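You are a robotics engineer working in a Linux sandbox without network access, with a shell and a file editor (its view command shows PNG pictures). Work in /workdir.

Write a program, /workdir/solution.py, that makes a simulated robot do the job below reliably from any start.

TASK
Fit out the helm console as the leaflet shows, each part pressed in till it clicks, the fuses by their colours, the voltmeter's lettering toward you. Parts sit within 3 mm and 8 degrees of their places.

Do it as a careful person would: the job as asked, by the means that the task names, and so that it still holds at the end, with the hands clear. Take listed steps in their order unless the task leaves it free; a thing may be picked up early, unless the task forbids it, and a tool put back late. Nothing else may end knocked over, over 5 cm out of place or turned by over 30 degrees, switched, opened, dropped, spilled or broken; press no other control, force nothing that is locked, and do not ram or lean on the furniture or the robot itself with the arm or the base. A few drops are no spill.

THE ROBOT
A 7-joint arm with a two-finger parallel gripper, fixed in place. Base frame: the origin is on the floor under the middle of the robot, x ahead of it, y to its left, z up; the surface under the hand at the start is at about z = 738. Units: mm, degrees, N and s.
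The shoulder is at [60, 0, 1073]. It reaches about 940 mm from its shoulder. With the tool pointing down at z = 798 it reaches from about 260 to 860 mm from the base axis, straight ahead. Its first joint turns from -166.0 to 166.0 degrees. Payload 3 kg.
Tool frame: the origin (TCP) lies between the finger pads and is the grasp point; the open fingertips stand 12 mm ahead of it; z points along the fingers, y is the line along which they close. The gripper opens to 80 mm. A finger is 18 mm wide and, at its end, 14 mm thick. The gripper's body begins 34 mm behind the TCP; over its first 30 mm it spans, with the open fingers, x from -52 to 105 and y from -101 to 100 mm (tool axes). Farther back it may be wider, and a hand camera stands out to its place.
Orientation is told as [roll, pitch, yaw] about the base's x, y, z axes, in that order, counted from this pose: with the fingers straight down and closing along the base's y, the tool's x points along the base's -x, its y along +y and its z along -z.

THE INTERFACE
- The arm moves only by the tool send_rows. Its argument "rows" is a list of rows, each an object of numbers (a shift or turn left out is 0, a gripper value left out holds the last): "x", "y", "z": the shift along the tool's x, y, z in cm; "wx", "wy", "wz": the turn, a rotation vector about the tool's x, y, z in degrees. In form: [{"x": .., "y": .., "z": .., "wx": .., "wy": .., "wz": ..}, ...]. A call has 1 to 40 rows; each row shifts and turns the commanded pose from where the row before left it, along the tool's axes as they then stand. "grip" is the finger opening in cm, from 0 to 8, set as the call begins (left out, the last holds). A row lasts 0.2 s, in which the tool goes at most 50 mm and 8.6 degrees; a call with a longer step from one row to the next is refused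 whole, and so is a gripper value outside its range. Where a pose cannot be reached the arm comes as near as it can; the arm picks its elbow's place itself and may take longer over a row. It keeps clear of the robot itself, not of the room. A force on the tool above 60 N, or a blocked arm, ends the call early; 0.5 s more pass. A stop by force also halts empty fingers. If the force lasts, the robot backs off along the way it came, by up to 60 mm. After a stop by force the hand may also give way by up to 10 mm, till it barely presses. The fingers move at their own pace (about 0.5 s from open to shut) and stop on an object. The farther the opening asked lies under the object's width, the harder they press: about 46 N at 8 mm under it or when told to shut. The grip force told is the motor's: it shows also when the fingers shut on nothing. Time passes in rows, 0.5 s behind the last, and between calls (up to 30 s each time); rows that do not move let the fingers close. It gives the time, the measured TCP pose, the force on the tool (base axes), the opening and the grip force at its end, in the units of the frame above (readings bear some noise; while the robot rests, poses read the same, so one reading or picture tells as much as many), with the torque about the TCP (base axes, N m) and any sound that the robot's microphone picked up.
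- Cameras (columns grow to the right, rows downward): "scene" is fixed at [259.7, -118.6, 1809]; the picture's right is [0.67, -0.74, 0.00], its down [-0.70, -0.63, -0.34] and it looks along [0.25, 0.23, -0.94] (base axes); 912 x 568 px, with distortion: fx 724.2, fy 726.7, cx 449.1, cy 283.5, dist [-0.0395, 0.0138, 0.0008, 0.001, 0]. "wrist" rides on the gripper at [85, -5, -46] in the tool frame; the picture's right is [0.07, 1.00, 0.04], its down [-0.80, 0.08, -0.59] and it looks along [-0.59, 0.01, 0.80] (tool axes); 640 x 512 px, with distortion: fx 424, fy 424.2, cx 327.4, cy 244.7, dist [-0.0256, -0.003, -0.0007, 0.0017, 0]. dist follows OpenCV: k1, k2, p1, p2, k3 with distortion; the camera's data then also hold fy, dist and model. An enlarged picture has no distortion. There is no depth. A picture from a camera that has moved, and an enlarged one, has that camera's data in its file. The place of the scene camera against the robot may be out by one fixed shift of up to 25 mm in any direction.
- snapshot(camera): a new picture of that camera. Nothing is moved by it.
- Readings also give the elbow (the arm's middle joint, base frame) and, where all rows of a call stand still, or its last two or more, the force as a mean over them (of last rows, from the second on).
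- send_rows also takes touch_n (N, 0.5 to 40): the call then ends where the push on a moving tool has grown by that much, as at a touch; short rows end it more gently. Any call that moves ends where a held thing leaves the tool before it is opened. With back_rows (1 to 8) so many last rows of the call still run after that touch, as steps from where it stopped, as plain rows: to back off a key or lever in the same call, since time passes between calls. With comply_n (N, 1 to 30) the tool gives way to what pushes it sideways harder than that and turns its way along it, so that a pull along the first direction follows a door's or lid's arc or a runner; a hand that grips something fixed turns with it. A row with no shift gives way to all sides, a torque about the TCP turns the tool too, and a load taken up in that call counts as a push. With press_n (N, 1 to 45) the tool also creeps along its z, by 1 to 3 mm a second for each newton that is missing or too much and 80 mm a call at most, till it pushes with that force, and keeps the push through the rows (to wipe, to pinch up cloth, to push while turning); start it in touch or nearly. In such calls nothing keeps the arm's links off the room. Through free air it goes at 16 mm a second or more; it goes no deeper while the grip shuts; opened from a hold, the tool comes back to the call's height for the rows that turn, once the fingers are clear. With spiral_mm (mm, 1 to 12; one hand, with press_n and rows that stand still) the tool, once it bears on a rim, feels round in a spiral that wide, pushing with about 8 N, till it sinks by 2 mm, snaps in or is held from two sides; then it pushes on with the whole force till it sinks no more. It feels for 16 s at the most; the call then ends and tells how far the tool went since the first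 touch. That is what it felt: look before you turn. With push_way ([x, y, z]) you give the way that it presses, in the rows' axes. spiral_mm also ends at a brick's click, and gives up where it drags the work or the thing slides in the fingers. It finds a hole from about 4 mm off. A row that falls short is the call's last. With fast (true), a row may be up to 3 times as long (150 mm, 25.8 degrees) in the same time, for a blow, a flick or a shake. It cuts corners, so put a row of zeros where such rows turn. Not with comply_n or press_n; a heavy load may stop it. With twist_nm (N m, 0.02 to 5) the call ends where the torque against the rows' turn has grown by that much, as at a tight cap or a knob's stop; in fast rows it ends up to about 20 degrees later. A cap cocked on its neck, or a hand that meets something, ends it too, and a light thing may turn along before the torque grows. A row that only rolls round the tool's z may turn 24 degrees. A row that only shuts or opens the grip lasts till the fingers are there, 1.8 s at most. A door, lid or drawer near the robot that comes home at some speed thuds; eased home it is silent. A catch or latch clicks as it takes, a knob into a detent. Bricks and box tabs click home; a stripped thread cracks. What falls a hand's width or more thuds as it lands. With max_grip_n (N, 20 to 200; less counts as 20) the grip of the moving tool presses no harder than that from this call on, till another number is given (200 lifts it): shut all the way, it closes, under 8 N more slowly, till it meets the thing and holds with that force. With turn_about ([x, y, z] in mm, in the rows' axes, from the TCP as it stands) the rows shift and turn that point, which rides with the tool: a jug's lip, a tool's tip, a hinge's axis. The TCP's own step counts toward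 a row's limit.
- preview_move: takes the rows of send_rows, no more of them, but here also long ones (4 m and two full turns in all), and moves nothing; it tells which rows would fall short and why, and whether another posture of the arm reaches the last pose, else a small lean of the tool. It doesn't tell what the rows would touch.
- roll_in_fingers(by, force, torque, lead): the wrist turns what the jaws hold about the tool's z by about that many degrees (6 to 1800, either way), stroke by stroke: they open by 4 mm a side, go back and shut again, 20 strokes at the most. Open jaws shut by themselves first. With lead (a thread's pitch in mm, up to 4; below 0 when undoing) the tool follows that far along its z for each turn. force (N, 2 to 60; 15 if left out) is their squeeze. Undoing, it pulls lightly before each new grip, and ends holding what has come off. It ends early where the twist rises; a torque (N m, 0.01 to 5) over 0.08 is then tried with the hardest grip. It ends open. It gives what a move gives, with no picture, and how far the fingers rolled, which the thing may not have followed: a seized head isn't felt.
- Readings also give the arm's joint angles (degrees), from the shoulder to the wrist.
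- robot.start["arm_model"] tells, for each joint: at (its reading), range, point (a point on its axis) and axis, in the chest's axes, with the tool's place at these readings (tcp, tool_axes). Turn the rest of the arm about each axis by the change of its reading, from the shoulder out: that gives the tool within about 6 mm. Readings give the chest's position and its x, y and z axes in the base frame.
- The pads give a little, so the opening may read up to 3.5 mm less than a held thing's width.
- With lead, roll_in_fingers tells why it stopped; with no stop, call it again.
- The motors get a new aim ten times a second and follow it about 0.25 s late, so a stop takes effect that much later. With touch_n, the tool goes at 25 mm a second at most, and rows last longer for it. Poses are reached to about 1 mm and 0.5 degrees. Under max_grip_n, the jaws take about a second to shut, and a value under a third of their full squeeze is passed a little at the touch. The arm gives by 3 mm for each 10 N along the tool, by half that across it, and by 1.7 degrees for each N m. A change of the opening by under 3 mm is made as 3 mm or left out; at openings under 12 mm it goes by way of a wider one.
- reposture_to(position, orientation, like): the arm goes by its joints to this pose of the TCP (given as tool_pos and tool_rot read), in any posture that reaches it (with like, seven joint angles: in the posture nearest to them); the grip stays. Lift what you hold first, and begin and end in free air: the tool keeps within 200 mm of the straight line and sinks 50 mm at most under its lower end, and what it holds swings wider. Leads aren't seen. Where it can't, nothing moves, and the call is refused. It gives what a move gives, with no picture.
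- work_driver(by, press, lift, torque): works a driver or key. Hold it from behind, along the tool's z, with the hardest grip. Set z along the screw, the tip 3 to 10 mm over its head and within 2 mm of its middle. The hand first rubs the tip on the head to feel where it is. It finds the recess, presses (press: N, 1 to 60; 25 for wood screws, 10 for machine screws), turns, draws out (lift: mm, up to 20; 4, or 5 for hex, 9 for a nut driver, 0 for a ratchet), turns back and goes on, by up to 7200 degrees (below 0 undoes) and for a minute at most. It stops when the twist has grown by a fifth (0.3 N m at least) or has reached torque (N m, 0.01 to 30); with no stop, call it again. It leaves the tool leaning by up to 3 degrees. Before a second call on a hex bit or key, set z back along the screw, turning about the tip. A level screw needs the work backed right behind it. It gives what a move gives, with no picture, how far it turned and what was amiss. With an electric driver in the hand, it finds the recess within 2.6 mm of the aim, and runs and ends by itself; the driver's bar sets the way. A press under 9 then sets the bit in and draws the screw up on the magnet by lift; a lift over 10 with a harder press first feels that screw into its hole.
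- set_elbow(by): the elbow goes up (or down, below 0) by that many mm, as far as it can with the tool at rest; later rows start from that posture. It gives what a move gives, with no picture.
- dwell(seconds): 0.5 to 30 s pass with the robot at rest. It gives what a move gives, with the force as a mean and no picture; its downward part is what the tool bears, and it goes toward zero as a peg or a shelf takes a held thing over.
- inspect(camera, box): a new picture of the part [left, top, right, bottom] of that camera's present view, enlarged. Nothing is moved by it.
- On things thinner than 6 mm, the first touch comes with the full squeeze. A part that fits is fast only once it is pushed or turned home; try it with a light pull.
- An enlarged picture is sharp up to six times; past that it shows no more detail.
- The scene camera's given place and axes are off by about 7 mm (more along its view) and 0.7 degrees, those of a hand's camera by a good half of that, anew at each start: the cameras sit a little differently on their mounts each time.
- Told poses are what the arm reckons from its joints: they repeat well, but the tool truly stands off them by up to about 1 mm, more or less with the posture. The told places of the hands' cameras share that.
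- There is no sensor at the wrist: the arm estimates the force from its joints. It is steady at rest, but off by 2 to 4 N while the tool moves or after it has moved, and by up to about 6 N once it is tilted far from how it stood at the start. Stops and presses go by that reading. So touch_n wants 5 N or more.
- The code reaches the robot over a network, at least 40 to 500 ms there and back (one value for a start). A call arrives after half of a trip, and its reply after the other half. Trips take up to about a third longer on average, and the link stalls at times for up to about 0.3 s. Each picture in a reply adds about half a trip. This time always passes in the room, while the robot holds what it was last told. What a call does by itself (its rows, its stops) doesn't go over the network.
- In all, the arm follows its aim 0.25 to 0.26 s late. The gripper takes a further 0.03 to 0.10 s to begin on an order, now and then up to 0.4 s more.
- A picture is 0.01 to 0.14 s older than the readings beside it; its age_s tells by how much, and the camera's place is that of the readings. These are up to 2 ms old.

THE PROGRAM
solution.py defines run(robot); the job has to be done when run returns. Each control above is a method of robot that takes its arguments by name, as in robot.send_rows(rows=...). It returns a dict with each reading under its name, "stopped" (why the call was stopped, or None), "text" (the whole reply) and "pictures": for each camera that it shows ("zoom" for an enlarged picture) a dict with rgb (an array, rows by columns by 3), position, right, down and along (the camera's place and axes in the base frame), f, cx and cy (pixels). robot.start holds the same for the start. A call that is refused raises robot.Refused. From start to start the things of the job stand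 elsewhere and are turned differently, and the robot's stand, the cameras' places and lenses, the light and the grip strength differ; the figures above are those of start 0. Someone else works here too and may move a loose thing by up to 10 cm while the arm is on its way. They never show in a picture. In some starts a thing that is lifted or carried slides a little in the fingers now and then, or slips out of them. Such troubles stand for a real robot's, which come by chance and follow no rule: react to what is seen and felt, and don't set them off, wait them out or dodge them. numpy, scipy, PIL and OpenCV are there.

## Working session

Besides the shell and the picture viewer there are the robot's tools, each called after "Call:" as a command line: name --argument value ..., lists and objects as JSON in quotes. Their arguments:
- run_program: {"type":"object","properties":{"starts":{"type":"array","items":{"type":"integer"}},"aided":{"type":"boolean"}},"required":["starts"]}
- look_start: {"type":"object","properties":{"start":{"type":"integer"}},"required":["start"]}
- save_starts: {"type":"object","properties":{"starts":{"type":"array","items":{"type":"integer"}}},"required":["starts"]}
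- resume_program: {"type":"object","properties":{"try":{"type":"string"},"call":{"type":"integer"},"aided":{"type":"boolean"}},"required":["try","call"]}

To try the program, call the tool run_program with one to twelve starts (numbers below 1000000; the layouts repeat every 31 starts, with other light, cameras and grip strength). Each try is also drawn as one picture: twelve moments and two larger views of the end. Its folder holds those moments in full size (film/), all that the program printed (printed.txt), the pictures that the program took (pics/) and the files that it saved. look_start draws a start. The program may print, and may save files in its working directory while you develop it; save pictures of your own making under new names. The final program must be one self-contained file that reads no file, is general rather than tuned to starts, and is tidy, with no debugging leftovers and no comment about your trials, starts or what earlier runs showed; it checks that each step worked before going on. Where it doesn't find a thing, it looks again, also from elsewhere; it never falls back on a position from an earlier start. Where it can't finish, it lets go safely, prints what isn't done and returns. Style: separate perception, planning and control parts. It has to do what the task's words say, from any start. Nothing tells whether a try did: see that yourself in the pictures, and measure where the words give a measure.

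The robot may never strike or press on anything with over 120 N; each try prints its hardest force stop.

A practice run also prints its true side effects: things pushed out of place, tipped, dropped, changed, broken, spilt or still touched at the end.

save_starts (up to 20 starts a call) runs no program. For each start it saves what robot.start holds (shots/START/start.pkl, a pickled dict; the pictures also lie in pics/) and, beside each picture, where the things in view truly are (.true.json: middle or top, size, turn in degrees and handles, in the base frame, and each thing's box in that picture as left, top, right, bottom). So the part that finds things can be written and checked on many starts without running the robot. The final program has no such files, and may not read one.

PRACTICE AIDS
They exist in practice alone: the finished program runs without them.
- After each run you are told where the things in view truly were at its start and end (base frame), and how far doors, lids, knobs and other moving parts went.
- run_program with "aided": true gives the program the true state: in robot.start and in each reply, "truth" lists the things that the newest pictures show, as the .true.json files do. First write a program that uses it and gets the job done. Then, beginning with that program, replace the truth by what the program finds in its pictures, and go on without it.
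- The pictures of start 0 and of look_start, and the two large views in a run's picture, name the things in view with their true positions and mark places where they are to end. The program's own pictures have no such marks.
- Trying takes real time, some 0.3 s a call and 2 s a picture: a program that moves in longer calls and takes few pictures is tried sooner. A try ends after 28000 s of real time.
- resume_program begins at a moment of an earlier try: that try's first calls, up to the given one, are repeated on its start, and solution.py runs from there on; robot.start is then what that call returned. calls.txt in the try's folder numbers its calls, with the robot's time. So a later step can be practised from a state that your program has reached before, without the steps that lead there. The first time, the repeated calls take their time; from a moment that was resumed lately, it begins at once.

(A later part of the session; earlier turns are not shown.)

```bash
cd /workdir; cat src/d_things.py
```

```text
from c_vision import *  # BUILD-DROP


# ======================================================================================
# Perception: the table and what lies on it
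# ======================================================================================

def tint_and_light(rgb):
    logs = np.log(rgb + 8.0)
    return logs - logs.mean(-1, keepdims=True), logs.mean(-1)


def grown(mask, *radii):
    """A mask grown (or shrunk, below 0) by each radius in turn."""
    mask = mask.astype(np.uint8)
    for radius in radii:
        size = 2 * int(round(abs(radius))) + 1
        kernel = cv2.getStructuringElement(cv2.MORPH_ELLIPSE, (size, size))
        mask = (cv2.dilate if radius > 0 else cv2.erode)(mask, kernel)
    return mask > 0


class Palette:
    """Tells colours apart, given how the grey panel and the table look in this light."""

    HUES = {'red': (2, -0.6, -1.4), 'yellow': (1.2, 0.8, -2), 'green': (-1.4, 1.9, -0.5),
            'blue': (-1, 0, 1)}

    def __init__(self, view, console, shape):
        plan = Plan(view, console, (-230, -170), (230, 170), 2)
        tint, light = tint_and_light(plan.rgb)
        covered = plan.outline(shape, console)
        panel = plan.seen & covered & (light > np.median(light[plan.seen & covered]))
        self.grey = np.median(tint[panel], axis=0)
        self.table = np.median(tint[plan.seen & ~covered], axis=0) - self.grey

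    def _split(self, rgb):
        """Tint, its part along the table's tint, the size of its other part, and light."""
        tint, light = tint_and_light(rgb)
        tint = tint - self.grey
        along = tint @ unit(self.table)
        return tint, along, np.linalg.norm(tint - along[..., None] * unit(self.table), axis=-1), light

    def bare(self, plan):
        """The cells of a plan that show the table, in light or in shade."""
        tint, along, across, light = self._split(cv2.GaussianBlur(plan.rgb, (0, 0), 0.5 / plan.step))
        usual = np.linalg.norm(self.table)
        bare = plan.seen & (along > 0.55 * usual) & (along < usual + 0.22) & (across < 0.13)
        looks = np.dstack([tint, light])
        window = (int(70 / plan.step),) * 2
        for _ in range(2):
            sure = grown(bare, -2 / plan.step)
            if not sure.any():
                return sure
            around = ((cv2.blur(looks * sure[..., None], window) + 0.02 * np.median(looks[sure], 0))
                      / (cv2.blur(1.0 * sure, window) + 0.02)[..., None])
            allowed = 0.025 + 0.25 * np.linalg.norm(around[..., :3], axis=2)
            bare = (plan.seen & (np.linalg.norm(tint - around[..., :3], axis=2) < allowed)
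                    & (light > around[..., 3] - 0.65) & (light < around[..., 3] + 0.4))
        return bare

    def strength(self, rgb):
        """How far pixels are from every blend of grey and the table's tint."""
        _, along, across, _ = self._split(rgb)
        beyond = np.maximum(-along, along - np.linalg.norm(self.table))
        return np.hypot(across, np.maximum(beyond, 0)) * (rgb.max(-1) > 55)

    def is_coloured(self, rgb, share):
        return len(rgb) > 0 and np.mean(self.strength(rgb) > 0.2) > share

    def colour(self, rgb):
        """The name of the strongest colour among some pixels."""
        strength = self.strength(rgb)
        hue = np.median(self._split(rgb[strength >= np.quantile(strength, 0.75)])[0], axis=0)
        return max(self.HUES, key=lambda name: unit(self.HUES[name]) @ hue)

    def paint(self, rgb, choices):
        """Which of its possible colours a part has, from pixels that show nothing else."""
        if len(choices) == 1 or not len(rgb):
            return choices[-1]
        if 'black' not in choices:
            return self.colour(rgb)
        return 'red' if np.mean(self._split(rgb)[0] @ (1, -1, 0) > 0.6) > 0.07 else 'black'


class Room:
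    """The table's edges, the walls behind them and the leaflet, measured about the console."""

    WALL_GAP = 15

    def __init__(self, views, table, palette):
        plans = [Plan(view, table, (-800, -420), (700, 560), 2) for view in views]
        bare = grown(np.any([palette.bare(plan) for plan in plans], axis=0), -4, 4)
        xs, ys = plans[0].places[0, :, 0], plans[0].places[:, 0, 1]
        self.table = table
        self.low = -np.array([self._edge(-xs[::-1], bare.mean(0)[::-1], 580),
                              self._edge(-ys[::-1], bare.mean(1)[::-1])])
        self.high = np.array([self._edge(xs, bare.mean(0)),
                              self._edge(ys, bare[:, np.abs(xs) > 280].mean(1))])
        walls = [block(400, 3000, -500, 1200, (self.high[0] + self.WALL_GAP + 200, 0)),
                 block(3000, 400, -500, 1200, (0, self.high[1] + 200)),
                 block(400, 3000, -500, 200, (self.low[0] - 200, 0))]
        leaflet, (width, height) = self._find_leaflet(views), LEAFLET_SIZE
        self.boxes = [box_around(wall, table) for wall in walls] + [
            box_around(block(width, 300, 0, height, (0, 149)), leaflet @ LEAFLET_LEAN, 3)]
        stand = [apply(LEAFLET_LEAN, block(width + 10, 8, -3, height + 4)),
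                 rectangle(width + 10, 1, 0, (0, 0.6 * height))]
        self.blockers = [(Shape([np.vstack(stand)]), leaflet)]

    @staticmethod
    def _edge(places, share, beyond=180):
        """The place where the share of bare table drops most."""
        drop = -ndimage.gaussian_filter1d(share, 2, order=1)
        return places[np.where(places > beyond, drop, -1).argmax()]

    def _find_leaflet(self, views):
        view = max(views, key=lambda v: v.pose[:3, 2] @ self.table[:3, 1])
        fits = [fit_pose(view, LEAFLET, self.table @ shift(x, y, 0), (30, 30, 0, 0, 0, 10),
                         (20, 14, 10, 7, 5, 3, 2))
                for x in range(-200, 201, 25) for y in range(140, int(self.high[1]) - 130, 30)]
        return max(fits, key=lambda fit: fit[1])[0]

    def holds(self, points, margin):
        """Which points are over the table, at least margin from its edges."""
        places = apply(inverse(self.table), points)[..., :2]
        return np.all((places > self.low + margin) & (places < self.high - margin), axis=-1)


def blobs(plan, palette):
    """Masks of the things that stand out from the table; mere shade has no sharp edge."""
    cell = 1 / plan.step
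    other = grown(plan.seen & ~palette.bare(plan), 1.5 * cell, -1.5 * cell)
    labels, count = ndimage.label(grown(ndimage.binary_fill_holes(other), -cell, cell))
    logs = np.log(plan.rgb + 8)
    jump = cv2.morphologyEx(logs, cv2.MORPH_GRADIENT, np.ones((2 * round(cell) + 1,) * 2)).max(2)
    sharp = (jump > 0.17) & grown(plan.seen, -3 * cell)
    areas = np.bincount(labels.ravel(), minlength=count + 1) * plan.step ** 2
    edges = np.bincount(labels[sharp], minlength=count + 1) * plan.step ** 2
    return [labels == k for k in range(1, count + 1) if areas[k] > 60 and edges[k] > 25]


SURE = 1.5      # a thing with this score needs no second look


@dataclass(eq=False)
class Thing:
    """Something on the table or on the console; kind is None if it is not of the kit."""
    kind: Kind
    shape: Shape
    pose: np.ndarray
    colour: str = None
    score: float = 0.0      # how well its shape fitted, up to 2
    holder: 'Thing' = None
    sight: float = 0.0      # how good the picture was in which it was examined

    @property
    def middle(self):
        return apply(self.pose, self.shape.middle)

    @property
    def points(self):
        return apply(self.pose, self.shape.points)

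    def is_like(self, other):
        """Whether both are the same part of the kit, lying alike in the same place."""
        return (self.kind and self.kind.holds and (self.kind, self.colour) == (other.kind, other.colour)
                and KDTree(other.points).query(self.points)[0].max() < 3)


def overlap(a, b):
    return np.count_nonzero(a & b) / max(np.count_nonzero(a | b), 1)


def centroid(mask):
    moments = cv2.moments(mask.view(np.uint8))
    return np.array([moments['m10'], moments['m01']]) / max(moments['m00'], 1)


def likely_poses(plan, mask, kind):
    """The resting poses in which a kind of part would best cover a blob: (overlap, pose)."""
    middle, area = centroid(mask), np.count_nonzero(mask)
    found = []
    for rest in kind.rests:
        period = 360 if abs(rest[2, 2]) < 0.99 else 360 // (kind.spins or 360)
        place, tried = plan.low + middle * plan.step, []
        for yaw in range(0, period, 5 if kind.shape.radius > 50 else 12):
            for _ in range(3 if not tried else 2):
                pose = plan.frame @ shift(place, 0) @ turn(Z, yaw) @ rest
                covered = plan.outline(kind.shape, pose) & plan.seen
                place = place + (middle - centroid(covered)) * plan.step * covered.any()
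            tried.append((overlap(covered, mask), pose))
            if not 0.45 < np.count_nonzero(covered) / area < 3:
                break
        found += [now for before, now, after
                  in zip(tried[-1:] + tried, tried, tried[1:] + tried[:1])
                  if now[0] >= max(before[0], after[0]) - 0.01]
    return sorted(found, key=lambda f: -f[0])


ON_TABLE = np.array([6, 6, 0.05, 0.05, 0.05, 15])       # how far a thing's pose may be off
IN_HAND = np.array([0.4, 0.5, 0.4, 0.4, 1, 0.4])


def fit_on_table(view, shape, pose):
    """Refines the place and the turn of a thing that rests on the table."""
    if shape.radius < 50:
        return fit_pose(view, shape, pose, ON_TABLE, (3, 2, 1.2, 0.7), count=180)
    pose = fit_pose(view, shape, pose, ON_TABLE, (7, 5, 3))[0]
    fits = [fit_pose(view, shape, pose @ shift(slide, 0, 0), ON_TABLE, (4, 2, 1.2, 0.7))
            for slide in (0, -6, 6, -12, 12, -18, 18)]      # long sides tell nothing of the ends
    return max(fits, key=lambda fit: fit[1])


def fit_in_hand(view, shape, pose, tool, downs):
    """Refines the pose of a held part; gives it with its agreement.

    The part may have turned between the pads, or slid along one of the downs (in tool axes).
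    """
    def fit(slide=(0, 0, 0), spin=0.0, aside=(0, 0)):
        guess = tool @ shift(slide) @ turn(Y, spin) @ inverse(tool) @ pose
        found, agreement = fit_pose(view, shape, shift(view.pose[:3, :2] @ aside) @ guess, IN_HAND,
                                    (1.5, 1, 0.7, 0.5, 0.5), tool[:3, :3], 500, tool[:3, 3])
        change = np.linalg.norm(slide) + abs(spin)
        drift = apart(tool, found @ inverse(guess) @ tool)[0]
        return agreement - 0.1 * drift ** 2 - 0.16 * (change > 0) - 0.004 * change, found, agreement

    fits = [fit(aside=aside) for aside in itertools.product((0, -0.8, 0.8), repeat=2)]
    fits += [fit(spin=spin) for spin in (-14, -7, 7, 14)]
    fits += [fit(slide * unit(down * (1, 0, 1))) for down in downs for slide in range(2, 13, 2)]
    return max(fits, key=lambda found: found[0])[1:]


def squeezed(held, gap):
    """The shape of a soft part between the fingers."""
    width = np.ptp(held.points[:, 1])
    squash = inverse(held.pose) @ np.diag([1, min(1, (gap + 0.7) / width), 1, 1]) @ held.pose
    return Shape([apply(squash, solid) for solid in held.shape.solids])


def identify(plan, mask, palette, kinds):
    """The part of the kit that best explains a blob, or None."""
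    coloured, hue = palette.is_coloured(plan.rgb[mask], 0.12), palette.colour(plan.rgb[mask])
    guesses = []
    for kind in kinds:
        plain = any(colour not in palette.HUES for colour in kind.colours)
        suits = hue in kind.colours if coloured else plain
        if plain or hue in kind.colours:
            doubt = 0.25 * (not suits) - 0.1 * ('clear' in kind.colours)
            guesses += [(cover - doubt, doubt, kind, pose)
                        for cover, pose in likely_poses(plan, mask, kind)[:24]]
    best, least = None, max([0.75] + [guess[0] for guess in guesses]) - 0.25
    for promise, doubt, kind, pose in sorted(guesses, key=lambda guess: -guess[0]):
        if promise > least + (0.15 if best and best.score > 1.6 else 0):
            pose, agreement = fit_on_table(plan.view, kind.shape, pose)
            outline = plan.outline(kind.shape, pose)
            hidden = 1 - overlap(outline, outline & plan.seen)
            doubt += 0.6 * hidden + (0.3 if 'clear' in kind.colours else 0.1) * (pose[2, 2] < -0.9)
            score = agreement + overlap(outline & plan.seen, mask) - doubt
            if score > (best.score if best else 1.25):
                colour = palette.paint(plan.rgb[grown(outline & plan.seen, -2)], kind.colours)
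                best = Thing(kind, kind.shape, pose, colour, score)
    return best


def fuses_in_card(view, card, palette, kind, scale):
    """The fuses that stand in the slots of their card."""
    for slot in CARD_SLOTS:
        pose = (shift(card.middle) @ turn(Z, heading(card.pose[:3, 0]))
                @ shift(np.array(slot) * scale - card.shape.middle))
        plan = Plan(view, pose, (-25, -25), (25, 25), 0.5)
        rgb = plan.rgb[plan.outline(Shape(kind.shape.solids[:2]), pose) & plan.seen]
        if palette.is_coloured(rgb, 0.25):
            yield Thing(kind, kind.shape, pose, palette.colour(rgb), SURE, card)


class Bench:
    """What is known of the console, the room and the things on the table."""

    def __init__(self, console, scale, views):
        self.console, self.scale, self.shape = console, scale, CONSOLE.scaled(scale)
        self.feet = FEET.scaled(scale)
        self.kinds = {kind.name: kind.scaled(scale) for kind in KINDS}
        self.table = console @ shift(0, 0, -PANEL[2] * scale)
        self.palette = Palette(views[0], console, self.shape)
        self.room = Room(views, self.table, self.palette)
        self.loose, self.first_view = [], views[0]
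        marks = apply(console, scale * np.mean(COLOUR_MARKS, axis=1))
        seen = np.array([view.shows(marks) for view in views])
        rgb = np.vstack([view.sample(view.project(marks)[None]) for view in views])
        colours = [self.palette.colour(rgb[seen[:, k], k]) for k in range(len(marks))]
        self.steps = leaflet_steps(self.kinds, scale, colours)

    @property
    def table_z(self):
        return self.table[2, 3]

    @property
    def seats(self):
        return [seat for step in self.steps for seat in step]

    @property
    def fitted(self):
        return [seat.part for seat in self.seats if seat.part]

    def fixtures(self):
        """Shape and pose of all that stands fixed on the table."""
        return ([(self.shape, self.console), (self.feet, self.console)] + self.room.blockers
                + [(thing.shape, thing.pose) for thing in self.fitted])

    def blockers(self, without=None):
        """Shape and pose of the fixtures and of the loose things whose shapes are known."""
        return self.fixtures() + [(thing.shape, thing.pose) for thing in self.loose
                                  if thing.kind and thing is not without]

    def table_plan(self, view, middle, radius, step):
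        """A plan of the open table about a point."""
        view.blockers += self.fixtures()
        plan = Plan(view, shift(middle[:2], self.table_z), (-radius,) * 2, (radius,) * 2, step)
        plan.seen = grown(plan.seen & self.room.holds(plan.to_space(plan.places), 3), -1.5 / step)
        return plan

    def update(self, view, enlarge):
        """Forgets the things that a picture shows to be gone, and adds those that are new.

        enlarge(point, radius) gives an enlarged picture from the same place.
        """
        reach = 1.15 * (view.eye[2] - self.table_z)
        ahead = (view.on_level(view.centre, self.table_z) - view.eye) * (1, 1, 0)
        middle = view.eye + unit(ahead) * min(np.linalg.norm(ahead), reach / 2)
        plan = self.table_plan(view, middle, min(260, reach), 1)
        plan.seen &= np.linalg.norm((plan.to_space(plan.places) - view.eye)[..., :2], axis=2) < reach
        plan.seen[[0, -1]] = plan.seen[:, [0, -1]] = False
        masks = blobs(plan, self.palette)
        taken = np.any(masks + [~plan.seen], axis=0)
        known = np.zeros_like(taken)
        for thing in list(self.loose):
            outline = plan.outline(thing.shape, thing.pose)
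            if not outline.any():
                continue
            inside = not (outline[[0, -1]].any() or outline[:, [0, -1]].any())
            opaque = thing.kind and thing.colour != 'clear'
            doubtful = inside and taken[outline].mean() < (0.7 if opaque else 0.15)
            if doubtful and not (thing.kind and self.confirm(thing, enlarge)):
                self.loose.remove(thing)
            elif thing.score >= SURE or thing.sight > 0.87 * self._sight(plan, outline):
                known |= outline
        for mask in masks:
            if np.count_nonzero(grown(mask & ~grown(known, 4), -2, 2)) > max(50, 0.2 * mask.sum()):
                self._examine(plan, mask, enlarge)

    def confirm(self, thing, enlarge):
        """Looks closely at a known thing and corrects its pose; false if it is seen to be gone."""
        view = enlarge(thing.middle, thing.shape.radius + 6)
        view.blockers += self.blockers(without=thing)
        if EdgeMatch(view, thing.shape, thing.pose, 1, 100).share_shown < 0.35:
            return True
        pose, agreement = fit_on_table(view, thing.shape, thing.pose)
        if agreement > 0.5:
            thing.pose = pose
        return agreement > 0.5

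    @staticmethod
    def _sight(plan, mask):
        """How well a blob is seen: the nearer, the steeper and the less hidden, the better."""
        point = plan.to_space(plan.places[mask].mean(0))
        rim = grown(np.pad(mask, 5), 5) & ~np.pad(mask, 5)
        openness = max(0, np.pad(plan.seen, 5)[rim].mean() - 0.5) * 2
        return plan.view.pixels_per_mm(point) * unit(plan.view.eye - point)[2] ** 2 * openness

    def _examine(self, plan, mask, enlarge):
        places, sight = plan.places[mask].astype(np.float32), self._sight(plan, mask)
        middle, radius = cv2.minEnclosingCircle(places)
        middle, found = plan.to_space(np.array(middle)), []
        if sight and radius < 110:
            view = enlarge(middle, radius + 14)
            found = self.recognise(view, middle, radius + 14)
            if found and view.shows(found[0].points).mean() < 0.9:
                found[0].score, sight = min(found[0].score, SURE - 0.05), 0.6 * sight
        if not found:
            at, size, yaw = cv2.minAreaRect(places)
            found = [Thing(None, Shape([block(*np.add(size, 1), 0, min(max(size), 45))]),
                           plan.frame @ shift(at, 0) @ turn(Z, yaw))]
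        for thing in found:
            thing.sight = sight
            self.add(thing)

    def recognise(self, view, middle, radius):
        """The things of the kit that an enlarged picture shows at a point."""
        plan = self.table_plan(view, middle, radius, max(0.5, radius / 90))
        inner = np.linalg.norm(plan.places, axis=2) < radius - 14
        mask = max(blobs(plan, self.palette), key=lambda m: np.sum(m & inner), default=None)
        thing = mask is not None and identify(plan, mask, self.palette, self.kinds.values())
        if not thing:
            return []
        if thing.kind.name == 'fuse card' and abs(thing.pose[2, 2]) > 0.9:
            return [thing, *fuses_in_card(view, thing, self.palette, self.kinds['fuse'], self.scale)]
        return [thing]

    def stray(self, view, seat):
        """A seat's part that has fallen onto the console, as a box round what has changed there
        since the first view; or None."""
        view.blockers += [(thing.shape, thing.pose) for thing in self.fitted]
        height, half = np.ptp(seat.kind.shape.points, axis=0).min(), self.shape.high[:2] - 4
        before, now = (Plan(v, self.console @ shift(0, 0, height / 2), -half, half, 1)
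                       for v in (self.first_view, view))
        change = np.log(now.rgb + 8) - np.log(before.rgb + 8)
        change = np.abs(change - np.median(change, axis=(0, 1))).max(2)
        new = grown(before.seen & now.seen, -3) & (change > (0.15 if seat.colour == 'clear' else 0.45))
        new = grown(new, -1, 1)
        labels = ndimage.label(grown(new, 12))[0][new]
        places = now.places[new][labels == np.bincount(labels, minlength=1).argmax()]
        if len(places) < 50:
            return None
        at, size, yaw = cv2.minAreaRect(places.astype(np.float32))
        return Thing(seat.kind, Shape([block(*np.add(size, 1), 0, height)]),
                     self.console @ shift(at, 0) @ turn(Z, yaw), seat.colour)

    def add(self, thing):
        """Enters a thing in place of what was thought to be there."""
        def clashes(a, b):
            place = apply(inverse(a.pose), (*b.middle[:2], a.middle[2]))
            return np.all((place > a.shape.low - 2) & (place < a.shape.high + 2))

        rivals = [other for other in self.loose if other is not thing.holder
                  and (clashes(thing, other) or clashes(other, thing))]
        if len(rivals) == 1 and thing.is_like(rivals[0]):
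            rivals[0].score, rivals[0].sight = max(thing.score, rivals[0].score), thing.sight
        elif thing.kind or not any(other.kind for other in rivals):
            self.loose = [other for other in self.loose if other not in rivals] + [thing]

    def parts_for(self, seat):
        """The loose parts that suit a seat; doubtful ones only if there is no other."""
        parts = [thing for thing in self.loose if seat.takes(thing)]
        return [thing for thing in parts if thing.score >= SURE] or parts

    def is_short_of(self, seat):
        """Whether fewer parts like this seat's are known than are still needed."""
        needed = sum(seat.takes(other) and not other.part for other in self.seats)
        return sum(map(seat.takes, self.loose)) < needed
```

```bash
cd /workdir; cat src/h_job.py
```

```text
from g_arm import *  # BUILD-DROP
from f_grasps import *  # BUILD-DROP


# ======================================================================================
# Control: looking over the bench
# ======================================================================================

# Eye and target in the console's frame, and the camera's spin
HIGH_VIEWS = [((0, -40, 400), (0, 0, 0), 0), ((-40, -40, 330), (0, 0, 0), -80),
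              ((-70, -70, 190), (-20, 0, 0), -35), ((70, -70, 190), (20, 0, 0), 35),
              ((40, -40, 330), (0, 0, 0), 80)]
LOW_VIEWS = [((130, 0, 80), (-30, 0, 0), 90), ((0, -150, 80), (0, 10, 0), 0),
             ((-130, 0, 80), (30, 0, 0), -90)]
ROOM_VIEWS = [((-60, -120, 420), (-420, 0, -40), 0), ((0, -120, 400), (0, 260, 20), 0),
              ((60, -120, 420), (380, 0, -40), 0)]


class Scout:
    """Carries the camera about, to measure the console and the room and to find the parts."""

    def __init__(self, arm):
        self.arm, self.bench, self.first_guess = arm, None, None

    def motion(self):
        return Motion(self.arm.model, Obstacles.of(self.bench) if self.bench else self.first_guess)

    def travel(self, posture):
        """Goes to a posture by a clear route."""
        route = self.motion().route(self.arm.joints, posture, self.arm.gap, self.arm.load())
        try:
            if route is None:
                raise NoWay('no clear way was found')
            for stop in route:
                self.arm.swing(stop)
        except NoWay:
            self.arm.model.barred.append(posture)
            raise

    def look(self, eye, target, spin=0.0):
        """A picture of a target from as near a wanted place as the arm gets, or None."""
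        postures = self.motion().viewpoints(self.arm.camera, target, np.linalg.norm(eye - target),
                                            eye - target, spin)
        for posture in itertools.islice(postures, 6):
            with contextlib.suppress(NoWay):
                self.travel(posture)
                return self.arm.look()
        return None

    def stand_back(self, bearing):
        """Holds the hand high and near the robot, with the camera facing a bearing."""
        tool = (shift(self.arm.model.shoulder[:2], ROUGH_TABLE_Z + 430) @ turn(Z, bearing)
                @ shift(400, 0, 0) @ turn(Y, 12) @ TOOL_DOWN)
        for posture in self.arm.model.postures(tool)[:1]:
            with contextlib.suppress(NoWay):
                self.arm.swing(posture)

    def sightings(self):
        """The console's rough pose and scale, as seen from one bearing after another."""
        scene, shoulder = View(self.arm.robot.start['pictures']['scene']), self.arm.model.shoulder
        aim = heading(scene.on_level(scene.centre, ROUGH_TABLE_Z) - shoulder)
        self.stand_back(heading(self.arm.pose[:3, 3] - shoulder))
        for side in (0, 15, -15, 30, -30, 45):
            self.stand_back(aim + side)
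            if found := find_console(self.arm.look(), ROUGH_TABLE_Z):
                yield found

    def measure_bench(self):
        """Finds the console, calibrates the camera on it and measures the room."""
        def pictures(wanted):
            views = [self.look(apply(console, eye), apply(console, target), spin)
                     for eye, target, spin in wanted]
            return [view for view in views if view]

        for console, scale in self.sightings():
            self.first_guess = Obstacles(console[2, 3] - PANEL[2], [
                box_around(CONSOLE.points * scale, console),
                box_around(block(700, 300, -PANEL[2], 220, (0, 340)), console)])
            if len(views := pictures(HIGH_VIEWS)) < 3:
                continue
            console, scale, mount, agreement = calibrate(
                views, console, scale, (24, 20, 16, 12, 10, 8, 6, 4, 3, 2, 1, 1))
            if agreement > 0.62:
                self.arm.mount = mount
                console, scale, self.arm.mount, _ = calibrate(
                    views + pictures(LOW_VIEWS), console, scale, (4, 3, 2, 2, 1.5, 1, 1))
                self.bench = Bench(console, scale, views + pictures(ROOM_VIEWS))
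                return
        raise Setback('the console was not found')

    def scan(self, point, height=300, aside=(0, 0)):
        """Looks down on a point of the table and takes note of what lies there."""
        target = np.array([*point[:2], self.bench.table_z])
        view = self.look(target + self.bench.table[:3, :3] @ (*aside, height), target)
        if view:
            self.bench.update(view, self.arm.look)

    def survey(self, height=400, aside=(0, 0)):
        """The scans that cover the table patch by patch."""
        room, spacing = self.bench.room, 0.7 * height
        low, high = room.low + spacing / 2, room.high - (spacing / 2, 270)
        xs, ys = (np.linspace(a, b, round((b - a) / spacing) + 1) for a, b in zip(low, high))
        return [(apply(self.bench.table, (x, y, 0)), height, aside)
                for column, x in enumerate(xs) for y in ys[::-1 if column % 2 else 1]]

    def search(self, seat):
        """Seeks a missing part: all over the table, among the doubtful things, then closer."""
        def second_looks():
            for thing in list(self.bench.loose):
                if thing.score < SURE and thing.shape.radius < 110 or not (thing.kind and thing.kind.holds):
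                    thing.score = thing.sight = 0.0
                    yield thing.middle, 240

        scans = itertools.chain(self.survey(400, (-60, 60)), second_looks(), self.survey(280, (60, 0)))
        while self.bench.is_short_of(seat) and (scan := next(scans, None)):
            self.scan(*scan)

    def find_stray(self, seat):
        """Seeks a missing part on the console."""
        first = self.bench.first_view
        view = self.look(first.eye, first.on_level(first.centre, self.bench.console[2, 3]))
        return view and self.bench.stray(view, seat)


# ======================================================================================
# Control: taking, carrying and pressing in one part
# ======================================================================================

class Fitter:
    """Carries out the planner's moves, checking each step by eye and by feel."""

    TAPS = 14

    def __init__(self, arm, scout):
        self.arm, self.scout, self.bench = arm, scout, scout.bench
        self.down = None        # gravity in tool axes when the held part was last seen

    def back_out(self):
        self.arm.move(shift(PICK_HOVER * way_out(self.arm.aim)) @ self.arm.aim)

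    def let_go(self, opening):
        """Releases the held part, backs out and makes sure that it has stayed behind."""
        arm, held = self.arm, self.arm.held
        arm.release(opening)
        self.back_out()
        arm.grip(0, held.kind.squeeze)
        if arm.gap > 1:
            arm.hold(held)
            raise Setback('the part has clung to the fingers')

    def hover_over(self, thing, posture, opening):
        """Brings the hand over a part and makes sure that the part is still there."""
        arm, bench = self.arm, self.bench
        arm.grip(opening)
        self.scout.travel(posture)
        bench.update(arm.look(), arm.look)
        if thing not in bench.loose or not bench.confirm(thing, arm.look):
            raise Setback('the part is not as it was seen')

    def reach(self, thing, tool):
        """Goes in to a tool pose at a part, and makes sure once more that it has not moved."""
        arm, seen = self.arm, thing.middle
        if arm.move(shift(25 * way_out(tool)) @ tool, 5, touch_n=8):
            arm.move(tool, 3, touch_n=7)
        if apart(arm.pose, tool)[0] > 2.5:
            self.back_out()
            raise Setback('the fingers met something')
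        sight_line = unit(seen - (arm.pose @ arm.camera)[:3, 3])
        if (not self.bench.confirm(thing, arm.look)
                or np.linalg.norm(np.cross(thing.middle - seen, sight_line)) > 3):
            self.back_out()
            raise Setback('the part has moved')

    def drag(self, thing, drag):
        arm, bench, seen = self.arm, self.bench, thing.middle
        self.hover_over(thing, drag.posture, 0)
        tool = shift(thing.middle - seen) @ drag.tool
        self.reach(thing, shift(0, 0, 12) @ tool)
        missed = arm.move(shift(0, 0, -8) @ tool, 1.5, touch_n=6)
        if missed or apply(arm.pose, finger_points(0))[:, 2].min() < bench.table_z + 2:
            self.back_out()
            raise Setback('the fingertips missed the part')
        bend, start = 7 * arm.model.give(arm.joints, Z), arm.pose
        arm.move(nudged(arm.aim, -bend), 1)
        arm.move(shift(drag.way) @ arm.aim, 5, touch_n=20)
        arm.move(nudged(arm.aim, 2 * bend), 2)
        self.back_out()
        bench.loose.remove(thing)
        self.scout.scan(thing.middle + difference(start, arm.pose)[:3] - PICK_HOVER * way_out(tool))

    def take(self, planner, carry):
        arm, thing, grasp = self.arm, planner.thing, carry.grasp
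        self.hover_over(thing, carry.pick.posture, carry.pick.opening)
        stop = planner.renewed().on_table(thing.pose, grasp, margin=0.7)
        if not stop:
            raise Setback('there is no room for the hand')
        arm.grip(stop.opening)
        tool, pose = thing.pose @ grasp.tool, thing.pose
        self.reach(thing, shift(0, 0, 3 * grasp.on_table) @ tool)
        if grasp.on_table:
            arm.rise(-10, 1, touch_n=6)
            pose = shift(0, 0, arm.pose[2, 3] - tool[2, 3]) @ pose
        arm.grip(0, thing.kind.squeeze)
        if not (-8 if thing.kind.soft else -4) < arm.gap - grasp.width < 1.5 or arm.gap < 0.7:
            arm.grip(stop.opening)
            self.back_out()
            raise Setback('the grasp missed')
        error = difference(np.eye(4), inverse(arm.pose) @ pose @ grasp.tool) * (1, 0, 1, 0, 1, 0)
        self.bench.loose.remove(thing)
        arm.hold(Thing(thing.kind, thing.shape, twist(error) @ inverse(grasp.tool), thing.colour))
        self.down = None
        self.check_hold()
        arm.rise(10, 5)
        arm.move(shift(PICK_HOVER * way_out(tool)) @ tool)

    def pluck(self, thing, pickup):
        """Lifts a stray part off the console, by feel."""
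        arm = self.arm
        arm.grip(pickup.pick.opening)
        self.scout.travel(pickup.pick.posture)
        if arm.move(shift(0, 0, 30) @ pickup.tool, 5, touch_n=8):
            arm.move(shift(0, 0, -8) @ pickup.tool, 1.5, touch_n=6)
        arm.grip(0, thing.kind.squeeze)
        if arm.gap < 0.7 or not arm.rise(PICK_HOVER, 3, touch_n=12):
            arm.grip(pickup.pick.opening)
            self.back_out()
            raise Setback('the stray part did not come')
        arm.hold(replace(thing, pose=inverse(pickup.grasp.tool)))

    def feel_hold(self):
        if not self.arm.holds():
            raise Setback('the part slipped out of the fingers')

    def check_hold(self):
        """Sees how the part lies in the fingers now."""
        arm, held, down = self.arm, self.arm.held, -self.arm.pose[2, :3]
        self.feel_hold()
        view = arm.look(apply(arm.pose, held.middle), held.shape.radius + 5, past_load=False)
        view.blockers += self.bench.blockers()
        shape = squeezed(held, arm.gap) if held.kind.soft else held.shape
        downs = () if self.down is None else np.linspace(self.down, down, 3)
        pose, agreement = fit_in_hand(view, shape, arm.pose @ held.pose, arm.pose, downs)
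        self.down = down
        if agreement > 0.5:
            held.pose = inverse(arm.pose) @ pose

    def set_down(self, stop):
        arm, bench, held = self.arm, self.bench, self.arm.held
        self.scout.travel(stop.posture)
        bench.update(arm.look(), arm.look)
        self.check_hold()
        tool, obstacles = stop.pose @ inverse(held.pose), Obstacles.of(bench)
        if obstacles.gap(apply(tool, finger_points(round(stop.opening)))) < 0:
            raise Setback('something lies where the part was to be set down')
        if arm.move(shift(0, 0, 10) @ tool, 5, touch_n=8):
            arm.move(shift(0, 0, -6) @ tool, 1.5, touch_n=6)
        self.feel_hold()
        self.let_go(stop.opening)

    def sight_console(self):
        """The shift from the console as it is known to the console as the camera sees it from
        here, which cancels the arm's error."""
        view, bench = self.arm.look(), self.bench
        view.blockers += [(thing.shape, thing.pose) for thing in bench.fitted]
        pose, agreement = fit_pose(view, bench.shape, bench.console, (1, 1, 0.7, 0.1, 0.1, 0.2),
                                   (2.5, 1.5, 1, 0.7), count=1500, pivot=self.arm.pose[:3, 3])
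        return pose @ inverse(bench.console) if agreement > 0.4 else np.eye(4)

    def line_up(self, planner, grasp):
        """Brings the held part over its seat; gives the stop there and the tool's pose at home."""
        arm, held = self.arm, self.arm.held
        for _ in range(4):
            if np.any(np.greater(apart(held.pose, inverse(grasp.tool)), (2.5, 4))):
                grasp = replace(grasp, tool=inverse(held.pose))
            if not (stop := planner.at_seat(grasp)):
                break
            self.scout.travel(stop.posture)
            correction, before = self.sight_console(), held.pose
            self.check_hold()
            if np.all(np.less(apart(held.pose, before), (2.5, 4))):
                return stop, correction @ stop.pose @ inverse(held.pose)
        raise Setback('the part has slid too far in the fingers')

    def tap(self, home, proud):
        """Lowers the held part onto its seat; gives how far over home it comes to bear."""
        arm, kind, clicks = self.arm, self.arm.held.kind, self.arm.clicks
        if arm.move(shift(0, 0, kind.entry + 8) @ home, 5, touch_n=9):
            arm.move(shift(0, 0, proud - 1) @ home, 1.5, touch_n=7)
        if arm.clicks == clicks:
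            arm.push(14, home[2, 3] + kind.entry - kind.lead - 1)
        self.feel_hold()
        return 0 if arm.clicks > clicks else arm.pose[2, 3] - home[2, 3]

    def feel_in(self, planner, grasp):
        """Taps with the held part along a widening spiral till it sinks below its seat's rim.

        Gives the stop there and the tool's pose at home.
        """
        kind, missed = planner.kind, []
        spots = [apply(turn(Z, 137.5 * k), kind.play * np.sqrt(k) * X) for k in range(self.TAPS)]
        for _ in range(self.TAPS):
            (stop, home), spot = self.line_up(planner, grasp), spots.pop(0)
            height = self.tap(shift(spot) @ home, stop.proud)
            missed = sorted(missed + [(height, spot)], key=lambda tap: tap[0])
            rim = min(missed[-2][0] + 0.3, kind.entry + 1) if len(missed) > 2 else kind.entry
            if height < rim - kind.lead:
                return stop, home
            if missed[0][0] < rim - kind.lead:      # the rim lies higher than it seemed at first
                spots.insert(0, missed.pop(0)[1])
            self.arm.rise(max(PLACE_HOVER - 12 - height, 5), 10)
        raise Setback('the part does not enter its seat')

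    def insert(self, planner, grasp):
        """Sets the held part into its seat, and presses it as far home as the grasp allows."""
        arm, held, clicks = self.arm, self.arm.held, self.arm.clicks
        stop, home = self.feel_in(planner, grasp)
        if arm.clicks == clicks:
            arm.push(46, home[2, 3] + (stop.proud + 0.4 if stop.proud else -2.5))
        self.let_go(stop.opening)
        planner.seat.part, planner.seat.done = replace(held, pose=stop.pose), arm.clicks > clicks

    def press(self, seat, pinch):
        """Presses a part home from straight above: pinched by its sides, which keeps it upright,
        or with the shut fingertips."""
        arm = self.arm
        stop = PartPlanner(arm.model, self.bench, seat.part, seat).to_press(arm.joints, pinch)
        if not stop:
            raise Setback('there is no room to press')
        arm.grip(stop.opening)
        self.scout.travel(stop.posture)
        home, clicks = self.sight_console() @ stop.pose, arm.clicks
        arm.move(shift(0, 0, seat.kind.entry + (-1 if pinch else 4)) @ home, 4, touch_n=8)
        if pinch:
            arm.grip(0, 20)
            arm.grip(0)
        is_there = not pinch or arm.gap > stop.opening / 3
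        if is_there:
            arm.move(shift(0, 0, -2) @ home, 1.5, touch_n=7)
            if arm.clicks == clicks:
                arm.push(52, home[2, 3] - 3)
        proud = arm.pose[2, 3] - home[2, 3]
        arm.grip(stop.opening)
        self.back_out()
        seat.done = arm.clicks > clicks or (not pinch and abs(proud) < 1)
        if not seat.done and (not is_there if pinch else proud < -2.5):
            seat.part = None
            raise Setback('the part is not in its seat')


# ======================================================================================
# Control: the job
# ======================================================================================

class Job:
    """Fills the seats in the leaflet's order, looking again and trying anew after a setback."""

    ATTEMPTS = 16

    def __init__(self, robot):
        self.arm, self.mishaps = Arm(robot), (Setback, robot.Refused)
        self.scout = Scout(self.arm)
        self.scout.measure_bench()
        self.bench, self.fitter = self.scout.bench, Fitter(self.arm, self.scout)
        self.scans = self.scout.survey()        # the looks at the table that are due
        self.shunned = []                       # tool poses in which something has failed
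        self.planned = None                     # the last move, and its planner

    def work(self):
        for step in self.bench.steps:
            for seat in step:
                self.fill(seat)
            if not all(seat.done for seat in step):
                return

    def fill(self, seat):
        for _ in range(self.ATTEMPTS):
            try:
                if seat.done or not self.attempt(seat):
                    return
            except self.mishaps as mishap:
                print(f'{seat}: {mishap}')

    def attempt(self, seat):
        """Makes one move towards filling a seat; tells whether there may be more to make."""
        self.free_hand()
        while self.scans:
            self.scout.scan(*self.scans.pop())
        if not seat.part:
            self.planned = self.plan(seat)
            if not self.planned:
                return False
            self.carry_out(*self.planned)
        for pinch in (not seat.kind.stands, not seat.kind.stands, False):
            if seat.part and not seat.done:
                self.fitter.press(seat, pinch)
        if seat.part and not seat.done:
            seat.part = None
            raise Setback('it did not click')
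        return True

    def plan(self, seat):
        """The next move for a seat, with its planner; or None."""
        self.scout.search(seat)
        if self.bench.is_short_of(seat) and (stray := self.scout.find_stray(seat)):
            planner = PartPlanner(self.arm.model, self.bench, stray, seat, self.shunned)
            if pickup := planner.off_console():
                return pickup, planner
        return next_move(self.arm.model, self.bench, seat, self.shunned)

    def carry_out(self, move, planner):
        fitter, thing = self.fitter, planner.thing
        try:
            if isinstance(move, Drag):
                fitter.drag(thing, move)
            elif not isinstance(move, Carry):
                fitter.pluck(thing, move)
            elif move.to_seat:
                fitter.take(planner, move)
                fitter.insert(planner, move.grasp)
            else:
                fitter.take(planner, move)
                fitter.set_down(move.place)
                self.bench.add(Thing(thing.kind, thing.shape, move.place.pose, thing.colour, SURE))
        except self.mishaps:
            if self.arm.holds():
                self.shunned.append(move.place.pose @ move.grasp.tool)
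            else:
                self.shunned.append(move.tool)
                self.scans.append((thing.middle,))
                self.bench.loose = [other for other in self.bench.loose if other is not thing]
            raise

    def free_hand(self):
        """Puts a part that is still held down on the table, or notes where it was lost."""
        arm = self.arm
        if arm.holds():
            pickup, planner = self.planned
            stop = planner.renewed().put_aside(pickup.grasp) or pickup.pick
            self.scans.append((stop.pose[:3, 3],))
            self.fitter.set_down(stop)
        elif arm.held:
            arm.held = None
            self.scans.append((arm.pose[:3, 3],))
            arm.rise(40)

    def leave(self):
        """Lets go of all, and takes the hand clear."""
        arm, middle = self.arm, self.bench.console[:3, 3]
        with contextlib.suppress(*self.mishaps):
            self.free_hand()
        with contextlib.suppress(*self.mishaps):
            if arm.holds():
                arm.rise(self.bench.table_z - arm.pose[2, 3], 5, touch_n=6)
                self.fitter.let_go(arm.gap + 10)
            self.scout.look(middle + 330 * Z, middle)

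    def report(self):
        left = [str(seat) for seat in self.bench.seats if not seat.done]
        print('Not fitted: ' + ', '.join(left) if left else 'All parts are pressed home.')


def run(robot):
    try:
        job = Job(robot)
    except (Setback, robot.Refused) as mishap:
        print(f'Nothing is fitted: {mishap}')
        return
    try:
        job.work()
    finally:
        job.leave()
        job.report()
```

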